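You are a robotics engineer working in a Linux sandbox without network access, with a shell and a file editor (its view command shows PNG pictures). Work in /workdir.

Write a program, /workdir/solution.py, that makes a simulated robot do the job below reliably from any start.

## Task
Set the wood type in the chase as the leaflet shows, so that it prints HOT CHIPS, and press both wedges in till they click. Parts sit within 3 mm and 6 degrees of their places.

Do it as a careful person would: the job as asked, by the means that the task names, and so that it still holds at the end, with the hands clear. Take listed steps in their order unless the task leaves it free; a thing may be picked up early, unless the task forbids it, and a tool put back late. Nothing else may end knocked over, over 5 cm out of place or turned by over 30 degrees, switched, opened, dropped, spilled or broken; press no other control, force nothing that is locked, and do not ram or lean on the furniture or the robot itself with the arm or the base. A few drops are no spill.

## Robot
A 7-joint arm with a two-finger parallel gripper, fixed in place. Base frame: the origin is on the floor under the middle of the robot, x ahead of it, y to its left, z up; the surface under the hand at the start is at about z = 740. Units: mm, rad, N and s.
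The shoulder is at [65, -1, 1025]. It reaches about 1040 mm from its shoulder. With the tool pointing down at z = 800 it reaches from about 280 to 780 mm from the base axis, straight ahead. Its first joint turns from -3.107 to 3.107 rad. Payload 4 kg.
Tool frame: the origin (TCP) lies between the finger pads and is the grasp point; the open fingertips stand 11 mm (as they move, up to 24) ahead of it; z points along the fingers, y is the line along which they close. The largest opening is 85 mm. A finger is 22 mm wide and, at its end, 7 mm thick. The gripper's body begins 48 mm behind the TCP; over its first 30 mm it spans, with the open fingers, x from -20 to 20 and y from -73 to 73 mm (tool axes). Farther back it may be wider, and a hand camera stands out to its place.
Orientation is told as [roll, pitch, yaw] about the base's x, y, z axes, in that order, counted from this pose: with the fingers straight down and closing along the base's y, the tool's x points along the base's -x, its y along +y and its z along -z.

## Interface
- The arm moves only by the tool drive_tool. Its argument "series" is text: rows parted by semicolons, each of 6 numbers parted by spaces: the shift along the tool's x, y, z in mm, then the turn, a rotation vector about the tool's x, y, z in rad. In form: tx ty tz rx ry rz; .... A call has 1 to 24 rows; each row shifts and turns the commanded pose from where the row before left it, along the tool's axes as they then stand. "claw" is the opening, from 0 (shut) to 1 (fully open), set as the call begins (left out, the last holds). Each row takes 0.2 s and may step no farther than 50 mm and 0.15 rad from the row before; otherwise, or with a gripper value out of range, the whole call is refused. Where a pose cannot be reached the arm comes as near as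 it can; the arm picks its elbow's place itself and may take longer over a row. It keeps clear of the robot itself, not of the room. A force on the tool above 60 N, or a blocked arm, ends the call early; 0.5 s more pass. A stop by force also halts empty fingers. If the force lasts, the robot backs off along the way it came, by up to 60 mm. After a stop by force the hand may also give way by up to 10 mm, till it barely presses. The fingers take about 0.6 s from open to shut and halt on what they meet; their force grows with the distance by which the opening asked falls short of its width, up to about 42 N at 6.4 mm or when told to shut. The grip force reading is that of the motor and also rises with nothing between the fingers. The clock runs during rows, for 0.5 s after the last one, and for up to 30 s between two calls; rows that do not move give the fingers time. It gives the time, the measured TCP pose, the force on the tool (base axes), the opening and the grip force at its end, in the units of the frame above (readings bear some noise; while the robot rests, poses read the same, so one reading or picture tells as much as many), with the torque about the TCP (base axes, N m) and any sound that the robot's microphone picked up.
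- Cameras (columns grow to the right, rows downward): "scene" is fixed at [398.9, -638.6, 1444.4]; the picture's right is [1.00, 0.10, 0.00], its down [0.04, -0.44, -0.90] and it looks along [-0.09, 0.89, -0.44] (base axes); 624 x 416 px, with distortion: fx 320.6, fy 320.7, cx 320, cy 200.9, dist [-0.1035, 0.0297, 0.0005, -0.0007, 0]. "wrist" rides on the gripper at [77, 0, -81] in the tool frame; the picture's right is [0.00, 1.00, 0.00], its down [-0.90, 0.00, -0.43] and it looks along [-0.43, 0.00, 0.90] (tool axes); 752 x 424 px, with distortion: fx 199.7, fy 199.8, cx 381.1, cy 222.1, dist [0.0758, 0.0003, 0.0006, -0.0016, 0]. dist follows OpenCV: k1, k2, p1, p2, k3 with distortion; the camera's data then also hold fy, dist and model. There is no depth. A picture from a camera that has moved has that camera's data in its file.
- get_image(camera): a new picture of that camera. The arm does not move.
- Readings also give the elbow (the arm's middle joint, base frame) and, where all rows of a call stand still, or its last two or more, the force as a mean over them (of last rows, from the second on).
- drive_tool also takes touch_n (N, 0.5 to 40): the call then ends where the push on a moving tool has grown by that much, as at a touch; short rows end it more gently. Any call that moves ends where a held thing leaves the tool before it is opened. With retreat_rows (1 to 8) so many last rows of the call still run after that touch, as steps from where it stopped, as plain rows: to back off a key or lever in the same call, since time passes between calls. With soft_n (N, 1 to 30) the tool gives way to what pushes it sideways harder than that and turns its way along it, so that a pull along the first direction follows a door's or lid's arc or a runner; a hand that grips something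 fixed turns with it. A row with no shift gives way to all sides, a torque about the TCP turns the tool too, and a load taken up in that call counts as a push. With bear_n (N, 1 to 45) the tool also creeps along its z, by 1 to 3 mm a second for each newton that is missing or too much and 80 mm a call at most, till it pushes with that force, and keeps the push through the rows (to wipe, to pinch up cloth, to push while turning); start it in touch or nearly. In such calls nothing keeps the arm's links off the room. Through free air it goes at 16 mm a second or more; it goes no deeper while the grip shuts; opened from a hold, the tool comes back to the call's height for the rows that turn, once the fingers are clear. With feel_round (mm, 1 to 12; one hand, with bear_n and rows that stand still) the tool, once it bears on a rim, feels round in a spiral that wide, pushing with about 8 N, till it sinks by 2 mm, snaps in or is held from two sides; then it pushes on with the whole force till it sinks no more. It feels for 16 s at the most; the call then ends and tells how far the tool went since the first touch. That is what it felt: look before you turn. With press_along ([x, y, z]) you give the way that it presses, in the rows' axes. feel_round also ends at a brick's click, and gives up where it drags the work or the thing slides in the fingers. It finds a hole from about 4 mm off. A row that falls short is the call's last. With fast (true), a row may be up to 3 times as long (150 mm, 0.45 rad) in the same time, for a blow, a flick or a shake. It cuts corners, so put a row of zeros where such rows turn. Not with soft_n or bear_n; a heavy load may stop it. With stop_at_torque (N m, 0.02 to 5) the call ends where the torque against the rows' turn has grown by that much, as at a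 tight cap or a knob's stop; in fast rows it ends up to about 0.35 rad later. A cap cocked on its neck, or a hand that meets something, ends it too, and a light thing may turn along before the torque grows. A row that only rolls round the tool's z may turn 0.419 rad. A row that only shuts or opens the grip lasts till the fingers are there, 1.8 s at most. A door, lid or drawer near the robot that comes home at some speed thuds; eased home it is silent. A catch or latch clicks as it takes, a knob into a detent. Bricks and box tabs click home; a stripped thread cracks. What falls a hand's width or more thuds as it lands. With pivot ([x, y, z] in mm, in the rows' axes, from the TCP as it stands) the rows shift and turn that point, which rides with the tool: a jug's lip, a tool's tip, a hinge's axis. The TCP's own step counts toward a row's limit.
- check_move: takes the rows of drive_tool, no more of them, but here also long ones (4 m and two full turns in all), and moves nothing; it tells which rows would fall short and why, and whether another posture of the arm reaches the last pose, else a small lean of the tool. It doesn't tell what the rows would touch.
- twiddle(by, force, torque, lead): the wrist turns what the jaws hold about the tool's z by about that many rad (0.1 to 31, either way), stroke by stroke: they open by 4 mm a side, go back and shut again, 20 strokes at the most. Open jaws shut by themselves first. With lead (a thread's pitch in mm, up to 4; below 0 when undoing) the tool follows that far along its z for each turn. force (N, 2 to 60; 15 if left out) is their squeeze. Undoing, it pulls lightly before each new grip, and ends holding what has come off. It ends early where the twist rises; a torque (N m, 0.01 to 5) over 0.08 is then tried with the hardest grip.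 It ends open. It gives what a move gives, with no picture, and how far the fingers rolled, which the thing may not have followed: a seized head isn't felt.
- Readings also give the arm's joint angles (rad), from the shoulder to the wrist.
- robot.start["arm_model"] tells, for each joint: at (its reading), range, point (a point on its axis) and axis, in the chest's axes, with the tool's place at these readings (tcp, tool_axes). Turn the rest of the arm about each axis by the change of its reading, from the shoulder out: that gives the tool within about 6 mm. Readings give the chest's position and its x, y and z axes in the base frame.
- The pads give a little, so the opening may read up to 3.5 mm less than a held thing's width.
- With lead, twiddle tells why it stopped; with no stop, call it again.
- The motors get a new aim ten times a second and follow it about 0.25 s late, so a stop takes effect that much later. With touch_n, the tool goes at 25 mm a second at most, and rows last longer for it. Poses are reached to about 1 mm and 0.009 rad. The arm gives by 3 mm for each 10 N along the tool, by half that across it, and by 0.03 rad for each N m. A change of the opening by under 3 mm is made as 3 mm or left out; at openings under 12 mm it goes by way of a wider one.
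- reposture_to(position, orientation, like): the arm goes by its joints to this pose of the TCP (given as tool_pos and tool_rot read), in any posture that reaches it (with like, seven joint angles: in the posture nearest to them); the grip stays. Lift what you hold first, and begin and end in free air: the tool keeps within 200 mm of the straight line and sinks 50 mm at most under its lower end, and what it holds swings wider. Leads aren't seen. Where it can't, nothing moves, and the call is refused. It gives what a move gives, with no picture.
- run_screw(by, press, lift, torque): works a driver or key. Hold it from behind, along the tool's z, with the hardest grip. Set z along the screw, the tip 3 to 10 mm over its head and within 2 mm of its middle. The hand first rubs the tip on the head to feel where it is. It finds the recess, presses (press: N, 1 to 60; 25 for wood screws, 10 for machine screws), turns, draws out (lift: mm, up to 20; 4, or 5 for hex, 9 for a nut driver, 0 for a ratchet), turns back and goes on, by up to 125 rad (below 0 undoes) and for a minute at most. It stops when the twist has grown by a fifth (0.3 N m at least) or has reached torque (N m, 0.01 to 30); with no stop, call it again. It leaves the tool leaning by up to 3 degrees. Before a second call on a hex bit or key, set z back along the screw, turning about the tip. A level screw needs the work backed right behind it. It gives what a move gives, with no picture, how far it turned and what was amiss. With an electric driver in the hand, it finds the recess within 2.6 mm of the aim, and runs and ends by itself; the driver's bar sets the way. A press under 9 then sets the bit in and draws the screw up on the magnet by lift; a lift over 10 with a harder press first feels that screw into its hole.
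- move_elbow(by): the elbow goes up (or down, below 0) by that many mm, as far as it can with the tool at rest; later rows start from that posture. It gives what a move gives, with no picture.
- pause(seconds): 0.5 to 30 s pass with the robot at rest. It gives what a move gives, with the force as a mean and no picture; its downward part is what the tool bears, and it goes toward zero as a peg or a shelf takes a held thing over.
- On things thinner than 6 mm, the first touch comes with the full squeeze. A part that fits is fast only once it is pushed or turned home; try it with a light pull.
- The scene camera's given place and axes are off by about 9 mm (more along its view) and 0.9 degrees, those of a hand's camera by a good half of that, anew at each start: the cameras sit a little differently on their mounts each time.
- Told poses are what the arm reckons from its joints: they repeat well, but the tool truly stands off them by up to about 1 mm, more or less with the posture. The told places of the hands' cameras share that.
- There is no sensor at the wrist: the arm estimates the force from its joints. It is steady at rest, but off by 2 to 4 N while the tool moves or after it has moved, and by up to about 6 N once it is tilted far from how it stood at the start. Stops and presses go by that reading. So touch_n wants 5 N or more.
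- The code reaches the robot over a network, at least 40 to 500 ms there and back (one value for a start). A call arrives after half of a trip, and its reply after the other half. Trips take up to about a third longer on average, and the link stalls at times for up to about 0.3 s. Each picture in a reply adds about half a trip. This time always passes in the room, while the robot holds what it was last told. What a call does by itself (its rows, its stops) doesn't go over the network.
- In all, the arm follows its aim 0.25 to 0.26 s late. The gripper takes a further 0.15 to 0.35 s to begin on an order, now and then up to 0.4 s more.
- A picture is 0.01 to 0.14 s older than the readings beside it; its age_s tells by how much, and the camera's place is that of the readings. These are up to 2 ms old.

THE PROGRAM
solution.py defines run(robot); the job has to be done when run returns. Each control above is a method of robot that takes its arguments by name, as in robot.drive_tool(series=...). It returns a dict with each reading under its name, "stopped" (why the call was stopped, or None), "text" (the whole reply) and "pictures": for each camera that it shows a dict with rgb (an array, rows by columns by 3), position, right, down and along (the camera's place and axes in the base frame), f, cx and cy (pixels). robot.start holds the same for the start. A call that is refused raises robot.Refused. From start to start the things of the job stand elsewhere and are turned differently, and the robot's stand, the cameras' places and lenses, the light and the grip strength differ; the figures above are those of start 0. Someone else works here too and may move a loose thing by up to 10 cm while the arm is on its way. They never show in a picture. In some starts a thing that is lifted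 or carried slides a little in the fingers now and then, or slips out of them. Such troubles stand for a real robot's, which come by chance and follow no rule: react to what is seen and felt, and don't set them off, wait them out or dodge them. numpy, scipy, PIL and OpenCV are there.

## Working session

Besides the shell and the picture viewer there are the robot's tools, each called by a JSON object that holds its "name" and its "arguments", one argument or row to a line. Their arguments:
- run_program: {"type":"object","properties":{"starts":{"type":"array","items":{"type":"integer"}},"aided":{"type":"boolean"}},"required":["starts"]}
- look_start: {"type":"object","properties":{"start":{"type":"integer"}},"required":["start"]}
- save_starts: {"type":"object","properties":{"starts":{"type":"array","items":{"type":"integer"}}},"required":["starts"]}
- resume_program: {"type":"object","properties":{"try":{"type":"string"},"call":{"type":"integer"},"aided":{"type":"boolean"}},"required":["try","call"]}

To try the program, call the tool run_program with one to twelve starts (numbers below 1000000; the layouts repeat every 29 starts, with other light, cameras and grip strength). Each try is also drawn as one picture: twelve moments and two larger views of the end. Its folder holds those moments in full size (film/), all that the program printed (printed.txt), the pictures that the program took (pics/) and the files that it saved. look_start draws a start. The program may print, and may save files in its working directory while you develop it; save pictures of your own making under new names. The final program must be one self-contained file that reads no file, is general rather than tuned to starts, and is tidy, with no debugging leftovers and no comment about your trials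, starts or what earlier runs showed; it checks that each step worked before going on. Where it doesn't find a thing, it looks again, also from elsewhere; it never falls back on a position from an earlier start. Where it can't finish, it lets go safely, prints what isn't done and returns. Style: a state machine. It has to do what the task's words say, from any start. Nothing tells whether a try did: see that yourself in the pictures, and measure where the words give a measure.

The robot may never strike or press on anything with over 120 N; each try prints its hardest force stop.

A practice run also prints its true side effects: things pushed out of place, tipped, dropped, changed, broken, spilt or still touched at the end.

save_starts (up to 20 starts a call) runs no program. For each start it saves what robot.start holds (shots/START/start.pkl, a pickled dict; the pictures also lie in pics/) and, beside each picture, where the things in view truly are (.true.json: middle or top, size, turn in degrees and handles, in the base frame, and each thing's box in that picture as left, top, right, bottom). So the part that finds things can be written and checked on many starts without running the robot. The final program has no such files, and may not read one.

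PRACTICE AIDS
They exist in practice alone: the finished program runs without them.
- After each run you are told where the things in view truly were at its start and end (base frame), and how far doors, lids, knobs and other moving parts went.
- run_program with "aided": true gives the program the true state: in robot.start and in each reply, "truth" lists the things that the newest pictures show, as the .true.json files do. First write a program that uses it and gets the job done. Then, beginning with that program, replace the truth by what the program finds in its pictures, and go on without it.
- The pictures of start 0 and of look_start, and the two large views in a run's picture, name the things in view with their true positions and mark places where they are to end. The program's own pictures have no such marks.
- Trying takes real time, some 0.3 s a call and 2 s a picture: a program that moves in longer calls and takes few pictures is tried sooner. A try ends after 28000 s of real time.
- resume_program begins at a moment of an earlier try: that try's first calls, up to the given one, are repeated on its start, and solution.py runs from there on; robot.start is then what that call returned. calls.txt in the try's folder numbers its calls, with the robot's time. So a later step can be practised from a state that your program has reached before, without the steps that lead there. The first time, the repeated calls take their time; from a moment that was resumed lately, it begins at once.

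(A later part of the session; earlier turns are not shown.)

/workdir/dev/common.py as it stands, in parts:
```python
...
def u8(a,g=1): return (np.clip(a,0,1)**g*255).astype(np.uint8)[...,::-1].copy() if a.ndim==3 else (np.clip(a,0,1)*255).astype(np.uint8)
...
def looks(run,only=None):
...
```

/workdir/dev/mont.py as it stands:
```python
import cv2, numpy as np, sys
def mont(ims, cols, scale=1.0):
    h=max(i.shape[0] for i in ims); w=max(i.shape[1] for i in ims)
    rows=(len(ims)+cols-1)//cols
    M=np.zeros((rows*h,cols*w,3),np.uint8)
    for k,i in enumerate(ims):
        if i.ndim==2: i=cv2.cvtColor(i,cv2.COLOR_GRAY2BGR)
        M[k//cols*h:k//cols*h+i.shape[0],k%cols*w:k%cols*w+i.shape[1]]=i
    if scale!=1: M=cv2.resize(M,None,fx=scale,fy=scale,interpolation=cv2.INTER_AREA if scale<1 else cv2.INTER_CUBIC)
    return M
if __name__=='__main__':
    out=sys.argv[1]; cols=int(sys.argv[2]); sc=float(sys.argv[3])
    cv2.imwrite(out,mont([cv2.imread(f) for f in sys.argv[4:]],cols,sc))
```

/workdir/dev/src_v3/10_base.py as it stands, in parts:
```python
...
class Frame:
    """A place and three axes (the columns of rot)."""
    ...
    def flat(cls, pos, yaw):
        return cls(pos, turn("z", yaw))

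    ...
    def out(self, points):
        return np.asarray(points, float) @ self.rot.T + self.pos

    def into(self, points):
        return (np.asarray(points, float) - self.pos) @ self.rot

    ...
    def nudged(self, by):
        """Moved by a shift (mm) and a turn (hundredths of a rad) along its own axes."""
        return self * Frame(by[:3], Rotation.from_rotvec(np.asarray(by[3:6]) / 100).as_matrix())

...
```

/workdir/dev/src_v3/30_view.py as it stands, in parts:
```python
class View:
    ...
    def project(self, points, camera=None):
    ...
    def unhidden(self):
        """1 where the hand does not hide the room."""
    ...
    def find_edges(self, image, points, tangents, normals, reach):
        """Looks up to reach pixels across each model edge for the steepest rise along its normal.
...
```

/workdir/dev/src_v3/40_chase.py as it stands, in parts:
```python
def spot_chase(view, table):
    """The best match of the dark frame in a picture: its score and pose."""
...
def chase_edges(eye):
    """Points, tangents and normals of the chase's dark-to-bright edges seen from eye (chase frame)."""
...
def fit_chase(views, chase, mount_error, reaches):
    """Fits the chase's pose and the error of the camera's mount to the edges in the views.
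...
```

{"name": "run_program", "arguments": {
  "starts": [2013,3033,3026,3040,3035,3043,3044,3018,3019,3022,3024,3030]
}}

```text
start 2013: the program ran to its end; ended at 585 s after 322 calls; force stops 0; side effects: none; picture: runs/021_start2013/film.png
truly, at the start (base frame, mm): chip picture block middle [271.0, 413.0, 752.0], turned 79.0 degrees; small letter t block middle [422.0, 379.0, 752.0], turned 21.0 degrees; small letter o block middle [245.0, 613.0, 752.0], turned -176.0 degrees; small letter h block middle [461.0, 284.0, 752.0], turned -174.0 degrees; large letter s block middle [346.0, 344.0, 752.0], turned -141.0 degrees; large letter p block middle [373.0, 631.0, 752.0], turned 129.0 degrees; large letter i block middle [709.0, 362.0, 752.0], turned 154.0 degrees; large letter h block middle [383.0, 807.0, 752.0], turned 116.0 degrees; large letter c block middle [622.0, 344.0, 752.0], turned -121.0 degrees; short wedge middle [510.0, 538.0, 748.0], turned 105.0 degrees; long wedge middle [140.0, 536.0, 748.0], turned -84.0 degrees; tube lid middle [19.0, 641.0, 748.0], turned -45.0 degrees; tube lid middle [81.0, 704.0, 748.0], turned -45.0 degrees; fake chip stack middle [-37.0, 698.0, 758.0], turned -45.0 degrees
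truly, at the end (base frame, mm): chip picture block middle [420.0, 544.0, 760.0], turned -45.0 degrees; small letter t block middle [453.0, 510.0, 760.0], turned -45.0 degrees; small letter o block middle [471.0, 492.0, 760.0], turned 134.0 degrees; small letter h block middle [491.0, 473.0, 760.0], turned 135.0 degrees; large letter s block middle [368.0, 521.0, 760.0], turned 135.0 degrees; large letter p block middle [389.0, 500.0, 760.0], turned -45.0 degrees; large letter i block middle [407.0, 482.0, 760.0], turned 135.0 degrees; large letter h block middle [427.0, 463.0, 760.0], turned 135.0 degrees; large letter c block middle [452.0, 438.0, 760.0], turned -45.0 degrees; short wedge middle [506.0, 457.0, 765.0], turned -45.0 degrees; long wedge middle [469.0, 420.0, 765.0], turned -45.0 degrees; title type leaflet middle [606.0, 655.0, 873.0], turned -47.0 degrees; proof card middle [779.0, 433.0, 741.0], turned -52.0 degrees; tube lid middle [81.0, 704.0, 748.0], turned -45.0 degrees; tube lid middle [144.0, 766.0, 748.0], turned -45.0 degrees
The type is set and both wedges have clicked.

start 3033: the program ran to its end; ended at 804 s after 384 calls; force stops 0; side effects: none; picture: runs/021_start3033/film.png
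truly, at the start (base frame, mm): chip picture block middle [299.0, 352.0, 752.0], turned -50.0 degrees; small letter t block middle [300.0, 426.0, 752.0], turned 3.0 degrees; small letter o block middle [338.0, 633.0, 752.0], turned 54.0 degrees; small letter h block middle [256.0, 459.0, 752.0], turned -90.0 degrees; large letter s block middle [403.0, 267.0, 752.0], turned -50.0 degrees; large letter p block middle [251.0, 560.0, 752.0], turned -24.0 degrees; large letter i block middle [507.0, 212.0, 752.0], turned 165.0 degrees; large letter h block middle [116.0, 527.0, 752.0], turned 9.0 degrees; large letter c block middle [646.0, 260.0, 752.0], turned -128.0 degrees; short wedge middle [366.0, 767.0, 748.0], turned 176.0 degrees; long wedge middle [163.0, 405.0, 748.0], turned 142.0 degrees
truly, at the end (base frame, mm): chip picture block middle [419.0, 473.0, 760.0], turned -45.0 degrees; small letter t block middle [453.0, 440.0, 760.0], turned -45.0 degrees; small letter o block middle [471.0, 422.0, 760.0], turned 135.0 degrees; small letter h block middle [490.0, 403.0, 760.0], turned -45.0 degrees; large letter s block middle [368.0, 451.0, 760.0], turned -45.0 degrees; large letter p block middle [390.0, 429.0, 760.0], turned -46.0 degrees; large letter i block middle [408.0, 411.0, 760.0], turned 135.0 degrees; large letter h block middle [427.0, 391.0, 760.0], turned -45.0 degrees; large letter c block middle [452.0, 367.0, 760.0], turned -45.0 degrees; short wedge middle [506.0, 386.0, 765.0], turned 135.0 degrees; long wedge middle [469.0, 350.0, 765.0], turned -45.0 degrees; title type leaflet middle [599.0, 620.0, 873.0], turned -41.0 degrees; tube lid middle [81.0, 633.0, 748.0], turned -45.0 degrees; tube lid middle [144.0, 695.0, 748.0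], turned -45.0 degrees
INSERT: the small T is not in the grip as it should be
SET_DOWN: the arm was stopped on its way (stopped in row 15: the held thing left the tool; the commanded pose is now the measured one)
The type is set and both wedges have clicked.

start 3026: the program ran to its end; ended at 1133 s after 486 calls; force stops 0; side effects: none; picture: runs/021_start3026/film.png
truly, at the start (base frame, mm): chip picture block middle [242.0, 407.0, 752.0], turned 164.0 degrees; small letter t block middle [502.0, 273.0, 752.0], turned -38.0 degrees; small letter o block middle [241.0, 836.0, 752.0], turned 90.0 degrees; small letter h block middle [253.0, 653.0, 752.0], turned 50.0 degrees; large letter s block middle [215.0, 512.0, 752.0], turned 67.0 degrees; large letter p block middle [142.0, 451.0, 752.0], turned 162.0 degrees; large letter i block middle [339.0, 293.0, 752.0], turned 167.0 degrees; large letter h block middle [475.0, 509.0, 752.0], turned -133.0 degrees; large letter c block middle [640.0, 364.0, 752.0], turned -139.0 degrees; short wedge middle [96.0, 519.0, 748.0], turned 19.0 degrees; long wedge middle [138.0, 604.0, 748.0], turned -58.0 degrees; tube lid middle [-52.0, 641.0, 748.0], turned -45.0 degrees; tube lid middle [10.0, 704.0, 748.0], turned -45.0 degrees; fake chip stack middle [-108.0, 698.0, 758.0], turned -45.0 degrees; tube lid middle [73.0, 766.0, 748.0], turned -45.0 degrees; fake chip stack middle [-46.0, 760.0, 758.0], turned -45.0 degrees
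truly, at the end (base frame, mm): chip picture block middle [348.0, 543.0, 760.0], turned -45.0 degrees; small letter t block middle [385.0, 507.0, 760.0], turned -45.0 degrees; small letter o block middle [241.0, 836.0, 752.0], turned 90.0 degrees; small letter h block middle [253.0, 653.0, 752.0], turned 50.0 degrees; large letter s block middle [215.0, 512.0, 752.0], turned 67.0 degrees; large letter p block middle [142.0, 451.0, 752.0], turned 162.0 degrees; large letter i block middle [339.0, 293.0, 752.0], turned 167.0 degrees; large letter h block middle [475.0, 509.0, 752.0], turned -133.0 degrees; large letter c block middle [640.0, 364.0, 752.0], turned -139.0 degrees; short wedge middle [96.0, 519.0, 748.0], turned 19.0 degrees; long wedge middle [138.0, 604.0, 748.0], turned -58.0 degrees; title type leaflet middle [530.0, 672.0, 873.0], turned -46.0 degrees; proof card middle [708.0, 433.0, 741.0], turned -52.0 degrees; tube lid middle [10.0, 704.0, 748.0], turned -45.0 degrees; tube lid middle [73.0, 766.0, 748.0], turned -45.0 degrees
INSERT: the picture block does not go down into the channel
INSERT: the picture block does not go down into the channel
INSERT: the picture block does not go down into the channel
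INSERT: the picture block does not go down into the channel
INSERT: the small T does not go down into the channel
INSERT: the small T does not go down into the channel
INSERT: the small T does not go down into the channel
INSERT: the small T does not go down into the channel
INSERT: the small T does not go down into the channel
INSERT: the small T does not go down into the channel
INSERT: the small T does not go down into the channel
INSERT: the small T does not go down into the channel
INSERT: the small T does not go down into the channel
INSERT: the small T does not go down into the channel
INSERT: the small T does not go down into the channel
Not done: small T, small O, small H, short wedge, large S, large P, large I, large H, large C, long wedge

start 3040: the program ran to its end; ended at 460 s after 274 calls; force stops 0; side effects: none; picture: runs/021_start3040/film.png
truly, at the start (base frame, mm): chip picture block middle [223.0, 369.0, 752.0], turned -97.0 degrees; small letter t block middle [165.0, 450.0, 752.0], turned -62.0 degrees; small letter o block middle [59.0, 527.0, 752.0], turned 107.0 degrees; small letter h block middle [125.0, 575.0, 752.0], turned -93.0 degrees; large letter s block middle [371.0, 282.0, 752.0], turned 122.0 degrees; large letter p block middle [128.0, 689.0, 752.0], turned -164.0 degrees; large letter i block middle [385.0, 145.0, 752.0], turned -41.0 degrees; large letter h block middle [242.0, 611.0, 752.0], turned 158.0 degrees; large letter c block middle [443.0, 205.0, 752.0], turned -120.0 degrees; short wedge middle [114.0, 414.0, 748.0], turned -160.0 degrees; long wedge middle [294.0, 326.0, 748.0], turned 32.0 degrees; title type leaflet middle [482.0, 649.0, 873.0], turned -39.0 degrees; proof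 card middle [673.0, 398.0, 741.0], turned -52.0 degrees
truly, at the end (base frame, mm): chip picture block middle [314.0, 509.0, 760.0], turned -45.0 degrees; small letter t block middle [347.0, 475.0, 760.0], turned -45.0 degrees; small letter o block middle [364.0, 457.0, 760.0], turned 135.0 degrees; small letter h block middle [384.0, 438.0, 760.0], turned -45.0 degrees; large letter s block middle [262.0, 486.0, 760.0], turned 135.0 degrees; large letter p block middle [284.0, 464.0, 760.0], turned -45.0 degrees; large letter i block middle [301.0, 447.0, 760.0], turned -45.0 degrees; large letter h block middle [321.0, 428.0, 760.0], turned 135.0 degrees; large letter c block middle [346.0, 403.0, 760.0], turned -45.0 degrees; short wedge middle [400.0, 422.0, 765.0], turned -45.0 degrees; long wedge middle [363.0, 385.0, 765.0], turned -45.0 degrees; title type leaflet middle [482.0, 649.0, 873.0], turned -39.0 degrees; proof card middle [673.0, 398.0, 741.0], turned -52.0 degrees; tube lid middle [-25.0, 668.0, 748.0], turned -45.0 degrees; tube lid middle [37.0, 730.0, 748.0], turned -45.0 degrees
The type is set and both wedges have clicked.

start 3035: the program ran to its end; ended at 535 s after 298 calls; force stops 0; side effects: none; picture: runs/021_start3035/film.png
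truly, at the start (base frame, mm): chip picture block middle [491.0, 421.0, 752.0], turned 146.0 degrees; small letter t block middle [588.0, 194.0, 752.0], turned -25.0 degrees; small letter o block middle [369.0, 231.0, 752.0], turned -55.0 degrees; small letter h block middle [190.0, 553.0, 752.0], turned 93.0 degrees; large letter s block middle [319.0, 272.0, 752.0], turned -150.0 degrees; large letter p block middle [219.0, 318.0, 752.0], turned 100.0 degrees; large letter i block middle [421.0, 203.0, 752.0], turned -99.0 degrees; large letter h block middle [258.0, 441.0, 752.0], turned -95.0 degrees; large letter c block middle [656.0, 246.0, 752.0], turned -124.0 degrees; short wedge middle [280.0, 200.0, 748.0], turned -166.0 degrees; long wedge middle [497.0, 116.0, 748.0], turned -157.0 degrees
truly, at the end (base frame, mm): chip picture block middle [420.0, 402.0, 760.0], turned -45.0 degrees; small letter t block middle [452.0, 369.0, 760.0], turned -45.0 degrees; small letter o block middle [470.0, 351.0, 760.0], turned -45.0 degrees; small letter h block middle [490.0, 331.0, 760.0], turned 135.0 degrees; large letter s block middle [368.0, 380.0, 760.0], turned 135.0 degrees; large letter p block middle [390.0, 359.0, 760.0], turned -45.0 degrees; large letter i block middle [407.0, 341.0, 760.0], turned -45.0 degrees; large letter h block middle [427.0, 322.0, 760.0], turned -45.0 degrees; large letter c block middle [452.0, 297.0, 760.0], turned -45.0 degrees; short wedge middle [506.0, 316.0, 765.0], turned -45.0 degrees; long wedge middle [469.0, 279.0, 765.0], turned -45.0 degrees; title type leaflet middle [558.0, 569.0, 873.0], turned -47.0 degrees; proof card middle [779.0, 291.0, 741.0], turned -52.0 degrees; tube lid middle [81.0, 562.0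, 748.0], turned -45.0 degrees; tube lid middle [143.0, 624.0, 748.0], turned -45.0 degrees
The type is set and both wedges have clicked.

start 3043: the program ran to its end; ended at 566 s after 303 calls; force stops 0; side effects: none; picture: runs/021_start3043/film.png
truly, at the start (base frame, mm): chip picture block middle [441.0, 199.0, 752.0], turned -66.0 degrees; small letter t block middle [550.0, 100.0, 752.0], turned 14.0 degrees; small letter o block middle [319.0, 676.0, 752.0], turned -2.0 degrees; small letter h block middle [420.0, 313.0, 752.0], turned -51.0 degrees; large letter s block middle [559.0, 258.0, 752.0], turned -33.0 degrees; large letter p block middle [390.0, 639.0, 752.0], turned 84.0 degrees; large letter i block middle [574.0, 199.0, 752.0], turned 139.0 degrees; large letter h block middle [301.0, 532.0, 752.0], turned 71.0 degrees; large letter c block middle [607.0, 330.0, 752.0], turned 157.0 degrees; short wedge middle [457.0, 614.0, 748.0], turned 39.0 degrees; long wedge middle [239.0, 454.0, 748.0], turned -50.0 degrees
truly, at the end (base frame, mm): chip picture block middle [454.0, 508.0, 760.0], turned -45.0 degrees; small letter t block middle [488.0, 475.0, 760.0], turned -45.0 degrees; small letter o block middle [506.0, 457.0, 760.0], turned 135.0 degrees; small letter h block middle [526.0, 438.0, 760.0], turned -44.0 degrees; large letter s block middle [404.0, 486.0, 760.0], turned -45.0 degrees; large letter p block middle [425.0, 465.0, 760.0], turned -45.0 degrees; large letter i block middle [443.0, 447.0, 760.0], turned 135.0 degrees; large letter h block middle [462.0, 428.0, 760.0], turned 135.0 degrees; large letter c block middle [487.0, 403.0, 760.0], turned -45.0 degrees; short wedge middle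 [541.0, 422.0, 765.0], turned -44.0 degrees; long wedge middle [504.0, 385.0, 765.0], turned -45.0 degrees; title type leaflet middle [598.0, 696.0, 873.0], turned -52.0 degrees; proof card middle [815.0, 398.0, 741.0], turned -52.0 degrees; tube lid middle [117.0, 668.0, 748.0], turned -45.0 degrees; tube lid middle [179.0, 730.0, 748.0], turned -45.0 degrees
The type is set and both wedges have clicked.

start 3044: the program ran to its end; ended at 892 s after 463 calls; force stops 0; side effects: none; picture: runs/021_start3044/film.png
truly, at the start (base frame, mm): chip picture block middle [133.0, 478.0, 752.0], turned 161.0 degrees; small letter t block middle [531.0, 276.0, 752.0], turned 154.0 degrees; small letter o block middle [162.0, 612.0, 752.0], turned 143.0 degrees; small letter h block middle [144.0, 719.0, 752.0], turned 132.0 degrees; large letter s block middle [440.0, 280.0, 752.0], turned 10.0 degrees; large letter p block middle [42.0, 599.0, 752.0], turned -66.0 degrees; large letter i block middle [489.0, 209.0, 752.0], turned 152.0 degrees; large letter h block middle [316.0, 411.0, 752.0], turned 50.0 degrees; large letter c block middle [495.0, 372.0, 752.0], turned -80.0 degrees; short wedge middle [205.0, 760.0, 748.0], turned -66.0 degrees; long wedge middle [607.0, 396.0, 748.0], turned 154.0 degrees
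truly, at the end (base frame, mm): chip picture block middle [348.0, 543.0, 760.0], turned -45.0 degrees; small letter t block middle [382.0, 511.0, 760.0], turned -45.0 degrees; small letter o block middle [400.0, 493.0, 760.0], turned 135.0 degrees; small letter h block middle [419.0, 473.0, 760.0], turned -45.0 degrees; large letter s block middle [297.0, 521.0, 760.0], turned -45.0 degrees; large letter p block middle [318.0, 500.0, 760.0], turned -45.0 degrees; large letter i block middle [336.0, 483.0, 760.0], turned 135.0 degrees; large letter h block middle [355.0, 464.0, 760.0], turned 135.0 degrees; large letter c block middle [381.0, 438.0, 760.0], turned -45.0 degrees; short wedge middle [435.0, 457.0, 765.0], turned -45.0 degrees; long wedge middle [398.0, 420.0, 765.0], turned -45.0 degrees; title type leaflet middle [518.0, 693.0, 873.0], turned -54.0 degrees; proof card middle [708.0, 433.0, 741.0], turned -52.0 degrees; tube lid middle [10.0, 704.0, 748.0], turned -45.0 degrees; tube lid middle [73.0, 766.0, 748.0], turned -45.0 degrees
INSERT: the arm was stopped on its way (stopped in row 23: the held thing left the tool; the commanded pose is now the measured one)
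SET_DOWN: the arm was stopped on its way (stopped in row 20: the held thing left the tool; the commanded pose is now the measured one)
INSERT: the short wedge has slid in the fingers
The type is set and both wedges have clicked.

start 3018: the program ran to its end; ended at 762 s after 382 calls; force stops 0; side effects: none; picture: runs/021_start3018/film.png
truly, at the start (base frame, mm): chip picture block middle [402.0, 252.0, 752.0], turned -16.0 degrees; small letter t block middle [578.0, 111.0, 752.0], turned -29.0 degrees; small letter o block middle [427.0, 537.0, 752.0], turned 45.0 degrees; small letter h block middle [347.0, 560.0, 752.0], turned -39.0 degrees; large letter s block middle [621.0, 192.0, 752.0], turned -4.0 degrees; large letter p block middle [122.0, 446.0, 752.0], turned -144.0 degrees; large letter i block middle [593.0, 373.0, 752.0], turned -45.0 degrees; large letter h block middle [133.0, 553.0, 752.0], turned 75.0 degrees; large letter c block middle [516.0, 205.0, 752.0], turned 109.0 degrees; short wedge middle [361.0, 329.0, 748.0], turned 53.0 degrees; long wedge middle [286.0, 309.0, 748.0], turned 163.0 degrees; title type leaflet middle [581.0, 647.0, 873.0], turned -55.0 degrees; tube lid middle [81.0, 633.0, 748.0], turned -45.0 degrees
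truly, at the end (base frame, mm): chip picture block middle [420.0, 473.0, 760.0], turned -45.0 degrees; small letter t block middle [453.0, 439.0, 760.0], turned -45.0 degrees; small letter o block middle [471.0, 422.0, 760.0], turned -45.0 degrees; small letter h block middle [490.0, 402.0, 760.0], turned -45.0 degrees; large letter s block middle [368.0, 451.0, 760.0], turned 135.0 degrees; large letter p block middle [390.0, 429.0, 760.0], turned -46.0 degrees; large letter i block middle [407.0, 412.0, 760.0], turned -45.0 degrees; large letter h block middle [427.0, 392.0, 760.0], turned 135.0 degrees; large letter c block middle [452.0, 367.0, 760.0], turned -45.0 degrees; short wedge middle [506.0, 386.0, 765.0], turned -45.0 degrees; long wedge middle [469.0, 350.0, 765.0], turned -45.0 degrees; title type leaflet middle [581.0, 647.0, 873.0], turned -55.0 degrees; proof card middle [779.0, 362.0, 741.0], turned -52.0 degrees; tube lid middle [81.0, 633.0, 748.0], turned -45.0 degrees; tube lid middle [144.0, 695.0, 748.0], turned -45.0 degrees
SET_DOWN: the arm was stopped on its way (stopped in row 7: the held thing left the tool; the commanded pose is now the measured one)
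INSERT: the arm was stopped on its way (stopped in row 8: the held thing left the tool; the commanded pose is now the measured one)
INSERT: the arm was stopped on its way (stopped in row 13: the held thing left the tool; the commanded pose is now the measured one)
The type is set and both wedges have clicked.

start 3019: the program ran to its end; ended at 505 s after 300 calls; force stops 0; side effects: none; picture: runs/021_start3019/film.png
truly, at the start (base frame, mm): chip picture block middle [305.0, 280.0, 752.0], turned 83.0 degrees; small letter t block middle [560.0, 192.0, 752.0], turned 65.0 degrees; small letter o block middle [214.0, 677.0, 752.0], turned 165.0 degrees; small letter h block middle [149.0, 569.0, 752.0], turned 145.0 degrees; large letter s block middle [542.0, 457.0, 752.0], turned 20.0 degrees; large letter p block middle [132.0, 469.0, 752.0], turned 148.0 degrees; large letter i block middle [430.0, 197.0, 752.0], turned 12.0 degrees; large letter h block middle [294.0, 618.0, 752.0], turned 15.0 degrees; large letter c block middle [524.0, 261.0, 752.0], turned 176.0 degrees; short wedge middle [247.0, 333.0, 748.0], turned -65.0 degrees; long wedge middle [390.0, 312.0, 748.0], turned -142.0 degrees; title type leaflet middle [590.0, 625.0, 873.0], turned -40.0 degrees
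truly, at the end (base frame, mm): chip picture block middle [420.0, 473.0, 760.0], turned -45.0 degrees; small letter t block middle [453.0, 440.0, 760.0], turned -44.0 degrees; small letter o block middle [471.0, 422.0, 760.0], turned 135.0 degrees; small letter h block middle [490.0, 403.0, 760.0], turned 135.0 degrees; large letter s block middle [368.0, 451.0, 760.0], turned -45.0 degrees; large letter p block middle [389.0, 429.0, 760.0], turned -45.0 degrees; large letter i block middle [407.0, 412.0, 760.0], turned -45.0 degrees; large letter h block middle [427.0, 392.0, 760.0], turned -45.0 degrees; large letter c block middle [452.0, 367.0, 760.0], turned -44.0 degrees; short wedge middle [506.0, 387.0, 765.0], turned -45.0 degrees; long wedge middle [469.0, 350.0, 765.0], turned -45.0 degrees; title type leaflet middle [590.0, 625.0, 873.0], turned -40.0 degrees; proof card middle [779.0, 362.0, 741.0], turned -52.0 degrees; tube lid middle [81.0, 633.0, 748.0], turned -45.0 degrees; tube lid middle [143.0, 695.0, 748.0], turned -45.0 degrees
The type is set and both wedges have clicked.

start 3022: the program ran to its end; ended at 749 s after 332 calls; force stops 0; side effects: none; picture: runs/021_start3022/film.png
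truly, at the start (base frame, mm): chip picture block middle [249.0, 327.0, 752.0], turned 168.0 degrees; small letter t block middle [368.0, 241.0, 752.0], turned 86.0 degrees; small letter o block middle [127.0, 613.0, 752.0], turned -120.0 degrees; small letter h block middle [209.0, 414.0, 752.0], turned 173.0 degrees; large letter s block middle [398.0, 170.0, 752.0], turned 82.0 degrees; large letter p block middle [149.0, 376.0, 752.0], turned -26.0 degrees; large letter i block middle [292.0, 266.0, 752.0], turned -19.0 degrees; large letter h block middle [185.0, 527.0, 752.0], turned -113.0 degrees; large letter c block middle [317.0, 157.0, 752.0], turned -38.0 degrees; short wedge middle [94.0, 555.0, 748.0], turned -148.0 degrees; long wedge middle [419.0, 520.0, 748.0], turned -166.0 degrees
truly, at the end (base frame, mm): chip picture block middle [349.0, 473.0, 760.0], turned -45.0 degrees; small letter t block middle [382.0, 439.0, 760.0], turned -45.0 degrees; small letter o block middle [400.0, 421.0, 760.0], turned -45.0 degrees; small letter h block middle [420.0, 402.0, 760.0], turned 135.0 degrees; large letter s block middle [298.0, 451.0, 760.0], turned 135.0 degrees; large letter p block middle [319.0, 429.0, 760.0], turned -45.0 degrees; large letter i block middle [336.0, 412.0, 760.0], turned -45.0 degrees; large letter h block middle [356.0, 393.0, 760.0], turned -45.0 degrees; large letter c block middle [381.0, 368.0, 760.0], turned -45.0 degrees; short wedge middle [435.0, 387.0, 765.0], turned -45.0 degrees; long wedge middle [398.0, 350.0, 765.0], turned -45.0 degrees; title type leaflet middle [503.0, 645.0, 873.0], turned -47.0 degrees; proof card middle [708.0, 362.0, 741.0], turned -52.0 degrees; tube lid middle [10.0, 633.0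, 748.0], turned -45.0 degrees; tube lid middle [73.0, 695.0, 748.0], turned -45.0 degrees
The type is set and both wedges have clicked.

start 3024: the program ran to its end; ended at 633 s after 368 calls; force stops 0; side effects: none; picture: runs/021_start3024/film.png
truly, at the start (base frame, mm): chip picture block middle [336.0, 460.0, 752.0], turned -41.0 degrees; small letter t block middle [238.0, 429.0, 752.0], turned -111.0 degrees; small letter o block middle [291.0, 536.0, 752.0], turned -46.0 degrees; small letter h block middle [258.0, 679.0, 752.0], turned 17.0 degrees; large letter s block middle [524.0, 320.0, 752.0], turned -180.0 degrees; large letter p block middle [289.0, 752.0, 752.0], turned -30.0 degrees; large letter i block middle [660.0, 360.0, 752.0], turned 103.0 degrees; large letter h block middle [388.0, 718.0, 752.0], turned -144.0 degrees; large letter c block middle [442.0, 281.0, 752.0], turned -145.0 degrees; short wedge middle [342.0, 662.0, 748.0], turned -103.0 degrees; long wedge middle [440.0, 409.0, 748.0], turned -166.0 degrees
truly, at the end (base frame, mm): chip picture block middle [455.0, 579.0, 760.0], turned -45.0 degrees; small letter t block middle [488.0, 545.0, 760.0], turned -45.0 degrees; small letter o block middle [506.0, 528.0, 760.0], turned -45.0 degrees; small letter h block middle [525.0, 509.0, 760.0], turned -45.0 degrees; large letter s block middle [404.0, 557.0, 760.0], turned 135.0 degrees; large letter p block middle [425.0, 536.0, 760.0], turned -45.0 degrees; large letter i block middle [443.0, 518.0, 760.0], turned 135.0 degrees; large letter h block middle [462.0, 498.0, 760.0], turned 135.0 degrees; large letter c block middle [487.0, 474.0, 760.0], turned -45.0 degrees; short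 wedge middle [541.0, 493.0, 765.0], turned -45.0 degrees; long wedge middle [504.0, 456.0, 765.0], turned -45.0 degrees; title type leaflet middle [620.0, 714.0, 873.0], turned -43.0 degrees; proof card middle [814.0, 468.0, 741.0], turned -52.0 degrees; tube lid middle [117.0, 739.0, 748.0], turned -45.0 degrees; tube lid middle [179.0, 801.0, 748.0], turned -45.0 degrees
PICK: the short wedge is not in the grip as it should be
The type is set and both wedges have clicked.

start 3030: the program ran to its end; ended at 492 s after 287 calls; force stops 0; side effects: none; picture: runs/021_start3030/film.png
truly, at the start (base frame, mm): chip picture block middle [64.0, 457.0, 752.0], turned 145.0 degrees; small letter t block middle [247.0, 342.0, 752.0], turned -132.0 degrees; small letter o block middle [198.0, 658.0, 752.0], turned 93.0 degrees; small letter h block middle [305.0, 300.0, 752.0], turned 109.0 degrees; large letter s block middle [156.0, 477.0, 752.0], turned -178.0 degrees; large letter p block middle [111.0, 605.0, 752.0], turned 155.0 degrees; large letter i block middle [462.0, 322.0, 752.0], turned 1.0 degrees; large letter h block middle [301.0, 615.0, 752.0], turned 97.0 degrees; large letter c block middle [272.0, 225.0, 752.0], turned 101.0 degrees; short wedge middle [234.0, 584.0, 748.0], turned 24.0 degrees; long wedge middle [495.0, 236.0, 748.0], turned 121.0 degrees; tube lid middle [-87.0, 606.0, 748.0], turned -45.0 degrees; tube lid middle [-25.0, 668.0, 748.0], turned -45.0 degrees; fake chip stack middle [-144.0, 663.0, 758.0], turned -45.0 degrees; fake chip stack middle [-81.0, 725.0, 758.0], turned -45.0 degrees; tube lid middle [37.0, 730.0, 748.0], turned -45.0 degrees
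truly, at the end (base frame, mm): chip picture block middle [313.0, 509.0, 760.0], turned -45.0 degrees; small letter t block middle [347.0, 476.0, 760.0], turned -45.0 degrees; small letter o block middle [364.0, 458.0, 760.0], turned 135.0 degrees; small letter h block middle [384.0, 438.0, 760.0], turned 135.0 degrees; large letter s block middle [262.0, 486.0, 760.0], turned 135.0 degrees; large letter p block middle [283.0, 464.0, 760.0], turned -45.0 degrees; large letter i block middle [302.0, 446.0, 760.0], turned -45.0 degrees; large letter h block middle [321.0, 427.0, 760.0], turned 135.0 degrees; large letter c block middle [346.0, 402.0, 760.0], turned -45.0 degrees; short wedge middle [400.0, 422.0, 765.0], turned -45.0 degrees; long wedge middle [363.0, 385.0, 765.0], turned -45.0 degrees; title type leaflet middle [502.0, 637.0, 873.0], turned -41.0 degrees; proof card middle [673.0, 398.0, 741.0], turned -52.0 degrees; tube lid middle [-25.0, 668.0, 748.0], turned -45.0 degrees; tube lid middle [37.0, 730.0, 748.0], turned -45.0 degrees
PICK: the large C is not in the grip as it should be
The type is set and both wedges have clicked.
```

```bash
cd /workdir; grep -h " chase" runs/021*/log.txt runs/020_start{1025,2011}/log.txt; d=runs/021_start3026; grep -m1 -A22 "^PICK picture" $d/log.txt | cut -c1-200; grep -E " set | slide|review" $d/log.txt | head -24 | tr '\n' ';'; grep -A8 "^CALIB" $d/log.txt | head -3 | cut -c1-150
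```

```text
 chase [431.86 488.17 740.49] -45.19 [ 4.03 -0.79 10.31 -0.77 -0.22  0.74]
 chase [431.68 418.85 740.06] -45.15 [  0.63  -2.66 -10.41   0.97   1.46   0.26]
 chase [431.57 416.8  740.51] -44.93 [-0.8   0.98 -2.62 -0.57  0.13 -0.15]
 chase [360.75 416.98 740.02] -45.02 [-0.05  4.87 -3.62 -0.32  0.22 -0.76]
 chase [469.08 524.91 739.93] -45.08 [ 0.39 -6.86  2.84  0.27  0.62  0.31]
 chase [361.21 489.58 732.09] -44.94 [ 2.06  2.39  0.32  0.09 -0.52 -0.23]
 chase [324.61 453.63 741.18] -45.07 [ 5.73 -5.12  1.8  -0.27 -0.24 -0.21]
 chase [431.72 419.32 740.46] -45.02 [-0.93 -5.94  7.62 -0.74 -0.08 -0.3 ]
 chase [433.09 345.91 739.62] -45.0 [ 2.37  1.39 -1.55 -0.82 -0.45  0.06]
 chase [326.58 451.49 741.18] -44.83 [ 4.39  2.28 -6.77 -0.41  1.01  0.22]
 chase [466.42 455.17 740.34] -44.97 [-2.17  3.27  7.23 -0.41  0.27 -0.31]
 chase [362.75 488.11 740.16] -44.81 [-1.31 -4.65  7.78  1.15  0.47 -0.29]
 chase [360.6  490.06 739.82] -45.0 [ 0.78  2.53  0.5  -0.56 -0.65  0.66]
 chase [362.34 488.14 740.16] -45.05 [ 1.43  1.22 -2.64  0.03 -0.44 -0.51]
PICK picture block
  46 t91 rows3 cl0.46 at[-28.0,-142.4,67.1] miss[-1.5,-0.7,-12.2] rpy[-0.1,0.1,-150.8] F[-0.7,-0.4,0.7] w39.3 j[0.8,-0.8]   
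  47 t93 rows6 to10 at[-27.8,-142.6,36.5] miss[-0.4,-0.1,-30.8] rpy[0.0,0.1,-150.3] F[-2.0,-0.6,0.5] w39.3 j[0.8,-0.7]   
  48 t94 rows1 cl0 at[-28.0,-142.6,36.7] miss[-0.7,-0.1,-0.7] rpy[-0.1,0.1,-150.3] F[-2.2,-0.4,0.9] w29.9 j[0.8,-0.7]   
INSERT picture block
  49 t95 rows2  at[-27.5,-142.5,86.6] miss[-0.2,-0.0,49.2] rpy[-0.1,0.1,-150.3] F[-0.6,-0.2,-0.5] w29.9 j[0.9,-0.8]   
  50 t101 rows23  at[-43.2,24.0,88.2] miss[-15.9,166.5,1.4] rpy[11.6,0.3,0.3] F[-0.1,-2.1,0.0] w29.9 j[0.7,1.3]   
  51 t102 rows1  at[-42.1,24.2,74.6] miss[0.0,-0.4,-14.2] rpy[11.4,0.2,0.3] F[2.1,-1.0,-1.3] w29.9 j[0.7,1.3]   
 slide 0.7 -0.6
  53 t104 rows5 to10 at[-41.2,23.9,54.8] miss[0.8,-0.8,-20.1] rpy[11.4,0.2,0.3] F[-0.3,-0.3,1.1] w29.9 j[0.6,1.3]   
  54 t106 rows4  at[-40.7,29.2,53.0] miss[0.5,4.4,-2.8] rpy[-0.1,0.0,0.0] F[-0.8,2.3,1.1] w29.9 j[1.0,1.4]   
  55 t107 rows3 to15 at[-41.1,29.3,51.4] miss[0.1,-0.0,-2.1] rpy[0.0,0.0,0.0] F[-1.0,-4.0,9.8] w29.9 j[1.0,1.4]   
TROUBLE the picture block does not go down into the channel
RECOVER picture block
  56 t108 rows1 se1 at[-41.1,29.3,51.4] miss[0.1,-0.8,4.9] rpy[0.0,0.0,0.0] F[-1.1,-3.9,9.7] w29.9 j[1.0,1.4]   
  57 t110 rows3  at[-40.8,30.0,85.5] miss[0.4,-0.2,39.0] rpy[-0.1,-0.1,0.0] F[0.1,1.1,-1.0] w29.9 j[1.1,1.3]   
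SET_DOWN picture block
  58 t115 rows23  at[-1.2,-140.8,86.2] miss[40.0,-171.0,-0.3] rpy[0.1,0.2,-161.6] F[-0.4,0.1,-0.3] w29.9 j[0.9,-0.9]   
  59 t116 rows1  at[-1.2,-140.6,76.7] miss[0.1,-0.1,-9.9] rpy[0.1,0.3,-161.6] F[-0.3,0.6,0.1] w29.9 j[0.8,-0.9]   
  60 t118 rows7 to8 at[-0.8,-140.5,42.0] miss[0.5,-0.0,-34.7] rpy[0.1,0.2,-161.6] F[0.3,-0.6,0.4] w29.9 j[0.8,-0.8]   
  61 t120 rows9 to6 at[-0.7,-140.0,36.7] miss[0.6,0.4,-6.0] rpy[0.1,0.2,-161.6] F[-0.2,0.8,1.3] w29.9 j[0.8,-0.8]  stopped in row 9: the force on the tool changed by as much as was asked; the commande
  62 t122 rows1 se1 at[-0.9,-140.0,36.7] miss[-0.1,0.0,0.0] rpy[0.1,0.2,-161.6] F[-0.5,0.9,1.2] w29.9 j[0.8,-0.8]   
  63 t123 rows1 cl0.46 at[-0.9,-140.0,36.6] miss[-0.1,0.0,-0.1] rpy[0.1,0.2,-161.6] F[-0.5,0.8,0.9] w38.8 j[0.8,-0.8]   
 slide 0.7 -0.6; review [] []; slide 0.4 -0.8; review [] []; slide 1.1 -0.3; review [] []; slide 0.7 -0.5; review [] []; slide 0.4 -0.6; set [ 3.1 -0.3  0. ] -0.1 0.91 drift -0.7; set [-0.5 -0.7  0. ] 0.0 0.91 drift -0.9; slide -0.6 -1.1; review [(-0.3, 0.92)] []; slide 0.1 -0.7; review [(-0.6, 0.92)] []; slide 0.9 -2.1; review [(-0.8, 0.92)] []; slide 0.6 -1.9; review [(-0.8, 0.92)] []; slide -0.2 -1.3; review [(-0.9, 0.92)] []; slide 0.0 -1.1; review [(-0.7, 0.92)] []; slide 0.8 -1.9;CALIBRATE None
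  5 t12 rows10 cl1 at[0.4,-30.8,298.7] miss[186.6,182.0,-82.2] rpy[0.1,0.2,28.9] F[-1.2,-0.8,0.7] w85.2 j[1.5,1.7]   
  6 t13 rows3  at[0.7,-20.2,200.4] miss[0.5,10.2,-99.0] rpy[0.2,0.0,28.6] F[-2.1,0.5,0.6] w85.2 j[1.2,1.7]   
```

```bash
cd /workdir/dev; cat > t_c.py <<'E'
from common import *
V,T=looks(sys.argv[1],lambda s:s['state']=='calibrate')
c=spot_chase(V[0],740)[1]; e=np.zeros(6); print(c.pos.round(1),np.degrees(c.yaw))
for n in (1,3,6,11):
    c,e,sh=fit_chase(V[:n],c,e,(8,5,3,2)); print(n,c.pos.round(1),round(np.degrees(c.yaw),2),e.round(1),np.round(sh,2))
c2,e2,sh=fit_chase(V,Frame.flat([*c.pos[:2],740],c.yaw),e,(8,5,3,2)); print('from740',c2.pos.round(1),e2.round(1),np.round(sh,2))
ims=[]
for v in (V[0],V[2],V[5]):
    v.camera=v.told.nudged(e); sc=3; P=v.project(c.out(chase_edges(c.into(v.camera.pos))[0])); lo=np.maximum(P.min(0)-20,0).astype(int); hi=(P.max(0)+20).astype(int)
    im=cv2.resize(u8(v.rgb,.7)[lo[1]:hi[1],lo[0]:hi[0]],None,fx=sc,fy=sc,interpolation=cv2.INTER_CUBIC)
    for p in P: cv2.circle(im,tuple(((p-lo+.5)*sc).astype(int)),2,(0,0,255),-1)
    ims.append(cv2.resize(im,(int(im.shape[1]*420/im.shape[0]),420)))
cv2.imwrite('/tmp/a.png',np.hstack(ims))
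E
python3 t_c.py 021_start3026; python3 t_c.py 021_start3030 | tail -3; python3 t_c.py 021_start3026 >/dev/null
```

```text
[352.1 490.7 740. ] -44.00000000000002
1 [354.7 488.  739.7] -44.96 [ 0.   4.  -9.4  1.1 -0.6 -0.3] [0.89]
3 [361.2 489.6 739. ] -43.86 [-0.6  4.  -5.4 -0.5  0.9 -1.6] [0.9  0.74 0.78]
6 [361.1 489.6 731.6] -44.9 [ 0.4  1.6  0.9 -0.1  0.3 -0.1] [0.9  0.76 0.8  0.57 0.79 0.86]
11 [361.2 489.6 732.1] -44.94 [ 2.1  2.4  0.3  0.1 -0.5 -0.2] [0.86 0.74 0.78 0.58 0.83 0.82 0.78 0.84 0.76 0.7  0.71]
from740 [361.2 489.6 732.1] [ 2.1  2.4  0.3  0.1 -0.5 -0.2] [0.86 0.74 0.78 0.58 0.83 0.82 0.78 0.84 0.76 0.7  0.71]
6 [324.2 453.6 741.8] -45.04 [ 5.5 -4.9  1.1 -0.2 -0.2 -0.3] [0.94 0.92 0.76 0.61 0.89 0.88]
11 [324.6 453.6 741.2] -45.07 [ 5.7 -5.1  1.8 -0.3 -0.2 -0.2] [0.94 0.85 0.76 0.63 0.89 0.9  0.88 0.85 0.81 0.79 0.98]
from740 [324.6 453.6 741.2] [ 5.7 -5.1  1.8 -0.3 -0.2 -0.2] [0.94 0.85 0.76 0.63 0.89 0.9  0.88 0.85 0.81 0.79 0.98]
```

View /tmp/a.png

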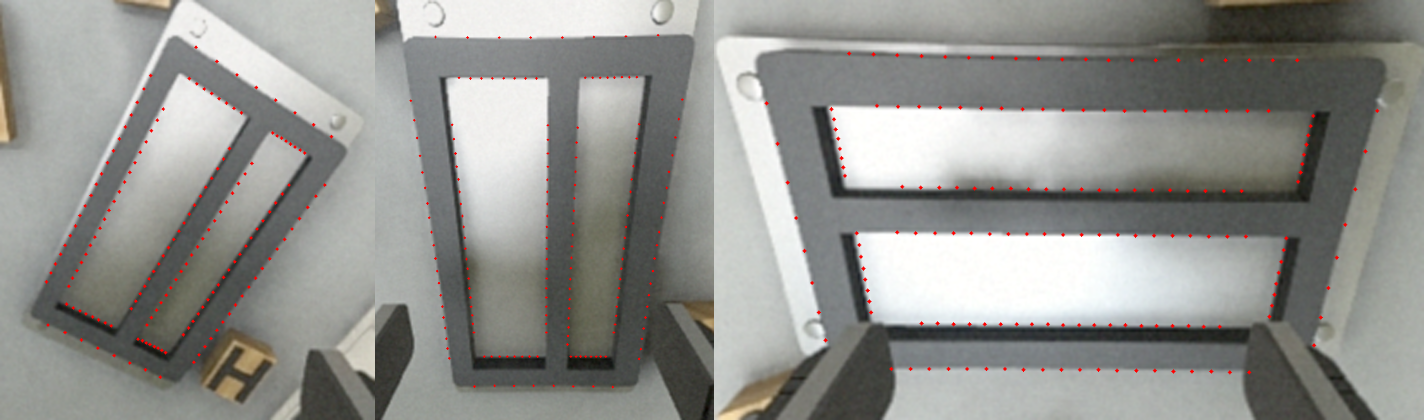

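```bash
cd /workdir/dev; cat > t_c2.py <<'E'
from common import *
for run in sys.argv[1:]:
    V,T=looks(run,lambda s:s['state'] in('calibrate','survey')); c0=V[-1].chase; e0=np.array(V[-1].s['err']); V=[v for v in V if v.state=='calibrate']
    print(run,c0.pos.round(1),e0.round(1),V[0].focal,V[0].centre,V[0].dist)
    found=[]
    for v in V:
        v.camera=v.told.nudged(e0); v.clear=v.unhidden(); P,Tn,N=chase_edges(c0.into(v.camera.pos)); px,ac,r=v.find_edges(v.grey,c0.out(P),Tn@c0.rot.T,N@c0.rot.T,3); g=r>.05; found.append((v,P[g],px[g],ac[g]))
    def fit(free,zfix=None):
        def res(x):
            c=Frame.flat(c0.pos+x[:3],c0.yaw+x[3]/100)
            if zfix: c.pos[2]=zfix
            o=[]
            for v,P,px,ac in found:
                f,ce,d=v.focal,v.centre,v.dist; y=x[10:]*free
                v.focal=f*(1+y[0]/100); v.centre=ce+y[1:3]; v.dist=d+[y[3]/100,0,0,0,0]
                o.append(((v.project(c.out(P),v.told.nudged(x[4:10]))-px)*ac).sum(1)+y[4]); v.focal,v.centre,v.dist=f,ce,d
            res.o=o
            return np.concatenate(o+[x[10:]/30])
        x=least_squares(res,np.r_[np.zeros(4),e0,np.zeros(5)],loss='cauchy',f_scale=.5).x; res(x)
        print('  free',free,'z',round(zfix or c0.pos[2]+x[2],1),'mount',x[4:10].round(1),'lens',x[10:].round(2),'med',np.round([np.median(abs(o)) for o in res.o],2).tolist() if run==sys.argv[1] else round(np.median(abs(np.concatenate(res.o))),2))
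    fit(np.zeros(5)); fit(np.zeros(5),740); fit(np.array([0,0,0,0,1])); fit(np.array([1,0,0,0,1])); fit(np.ones(5))
E
python3 t_c2.py 021_start3026 021_start3030 021_start3044 | cut -c1-230; grep -A13 "^CALIB" ../runs/021_start3026/log.txt | cut -c1-130 | tail -9; grep -A3 -m3 "joint angles" ../runs/021_start3026/texts.txt | grep "joint angles"
```

```text
021_start3026 [361.2 489.6 732.1] [ 2.1  2.4  0.3  0.1 -0.5 -0.2] [199.7 199.8] [381.1 222.1] [ 0.0758  0.0003  0.0006 -0.0016  0.    ]
  free [0. 0. 0. 0. 0.] z 732.1 mount [ 2.   2.3  0.3  0.1 -0.5 -0.2] lens [0. 0. 0. 0. 0.] med [0.34, 0.21, 0.19, 0.27, 0.24, 0.4, 0.3, 0.45, 0.38, 0.31, 0.61]
  free [0. 0. 0. 0. 0.] z 740 mount [ 1.8  5.5 -6.7 -0.1 -0.4 -0.2] lens [0. 0. 0. 0. 0.] med [0.32, 0.24, 0.19, 0.26, 0.62, 0.43, 0.23, 0.48, 0.39, 0.3, 0.49]
  free [0 0 0 0 1] z 732.0 mount [ 2.1  2.3  0.2  0.1 -0.5 -0.3] lens [ 0.    0.    0.    0.   -0.13] med [0.46, 0.18, 0.21, 0.22, 0.21, 0.31, 0.35, 0.36, 0.25, 0.24, 0.55]
  free [1 0 0 0 1] z 732.0 mount [ 2.   2.3 -0.3  0.1 -0.5 -0.3] lens [ 0.29  0.    0.    0.   -0.12] med [0.42, 0.18, 0.21, 0.24, 0.22, 0.32, 0.3, 0.36, 0.25, 0.25, 0.55]
  free [1. 1. 1. 1. 1.] z 732.1 mount [ 0.8  1.9  0.3  0.1 -0.7 -0.3] lens [ 0.08 -1.56 -0.61 -0.39 -0.13] med [0.28, 0.13, 0.24, 0.22, 0.25, 0.4, 0.21, 0.23, 0.33, 0.22, 0.64]
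021_start3030 [324.6 453.6 741.2] [ 5.7 -5.1  1.8 -0.3 -0.2 -0.2] [199.7 199.8] [381.1 222.1] [ 0.0758  0.0003  0.0006 -0.0016  0.    ]
  free [0. 0. 0. 0. 0.] z 741.3 mount [ 5.8 -5.2  1.8 -0.3 -0.3 -0.2] lens [0. 0. 0. 0. 0.] med 0.36
  free [0. 0. 0. 0. 0.] z 740 mount [ 5.8 -5.7  2.8 -0.3 -0.3 -0.2] lens [0. 0. 0. 0. 0.] med 0.36
  free [0 0 0 0 1] z 741.3 mount [ 5.8 -5.3  1.6 -0.4 -0.3 -0.2] lens [ 0.    0.    0.    0.   -0.16] med 0.3
  free [1 0 0 0 1] z 741.4 mount [ 5.8 -5.3  1.9 -0.4 -0.3 -0.2] lens [-0.2   0.    0.    0.   -0.16] med 0.31
  free [1. 1. 1. 1. 1.] z 741.3 mount [ 5.2 -5.4  2.3 -0.4 -0.3 -0.2] lens [-0.16 -0.72 -0.05 -0.58 -0.16] med 0.3
021_start3044 [362.8 488.1 740.2] [-1.3 -4.6  7.8  1.1  0.5 -0.3] [199.7 199.8] [381.1 222.1] [ 0.0758  0.0003  0.0006 -0.0016  0.    ]
  free [0. 0. 0. 0. 0.] z 740.2 mount [-1.3 -4.6  7.8  1.2  0.5 -0.3] lens [0. 0. 0. 0. 0.] med 0.25
  free [0. 0. 0. 0. 0.] z 740 mount [-1.3 -4.7  7.9  1.2  0.5 -0.3] lens [0. 0. 0. 0. 0.] med 0.25
  free [0 0 0 0 1] z 740.1 mount [-1.3 -4.6  7.8  1.1  0.5 -0.3] lens [ 0.    0.    0.    0.   -0.06] med 0.24
  free [1 0 0 0 1] z 740.0 mount [-1.3 -4.6  6.8  1.1  0.5 -0.3] lens [ 0.6   0.    0.    0.   -0.04] med 0.23
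  free [1. 1. 1. 1. 1.] z 740.1 mount [-1.1 -4.9  7.7  1.3  0.8 -0.2] lens [ 0.36  0.79 -0.49 -0.86 -0.03] med 0.23
  12 t20 rows2  at[-59.9,-9.8,94.4] miss[-56.3,-4.1,-6.3] rpy[-0.1,0.0,-0.5] F[-1.1,-0.8,-0.7] w85.2 j[1.0,1.2]   
  14 t21 rows3  at[48.7,-0.6,111.2] miss[108.7,9.4,16.3] rpy[0.4,22.8,0.1] F[-0.0,-0.1,1.1] w85.2 j[1.0,1.7]   
  16 t25 rows15  at[0.5,0.1,100.2] miss[-49.3,0.2,-10.0] rpy[0.2,0.0,-90.4] F[-0.5,-0.9,0.0] w85.2 j[1.1,0.0]   
  18 t26 rows3  at[-90.1,-29.9,150.3] miss[-90.3,-29.9,42.9] rpy[0.1,0.1,-89.8] F[-0.7,1.4,1.8] w85.2 j[1.1,-0.2]   
  20 t28 rows5  at[90.4,-30.4,149.1] miss[180.4,-0.4,-1.0] rpy[-0.2,0.0,-90.2] F[-2.3,0.6,0.8] w85.2 j[1.1,0.1]   
  22 t32 rows12  at[0.4,0.0,99.8] miss[-89.7,30.1,-50.1] rpy[-0.1,0.0,179.7] F[-1.5,0.1,-0.4] w85.2 j[1.1,-1.4]   
  24 t33 rows2  at[59.7,-10.5,93.6] miss[59.6,-10.5,-6.4] rpy[0.0,-0.3,179.9] F[-0.7,-1.8,-2.0] w85.2 j[1.1,-1.2]   
  26 t34 rows3  at[30.1,0.6,129.9] miss[-29.8,10.7,35.1] rpy[0.1,-19.9,-179.9] F[-2.5,-1.0,0.4] w85.2 j[1.2,-1.1]   
 chase [361.21 489.58 732.09] -44.94 [ 2.06  2.39  0.32  0.09 -0.52 -0.23]
joint angles: [1.52, 0.34, -0.044, 1.208, 0.014, 1.593, 1.581]
joint angles: [1.534, 0.38, -0.019, 1.147, 0.003, 1.616, 0.016]
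joint angles: [1.543, 0.382, -0.017, 1.141, 0.012, 1.618, 0.002]
```

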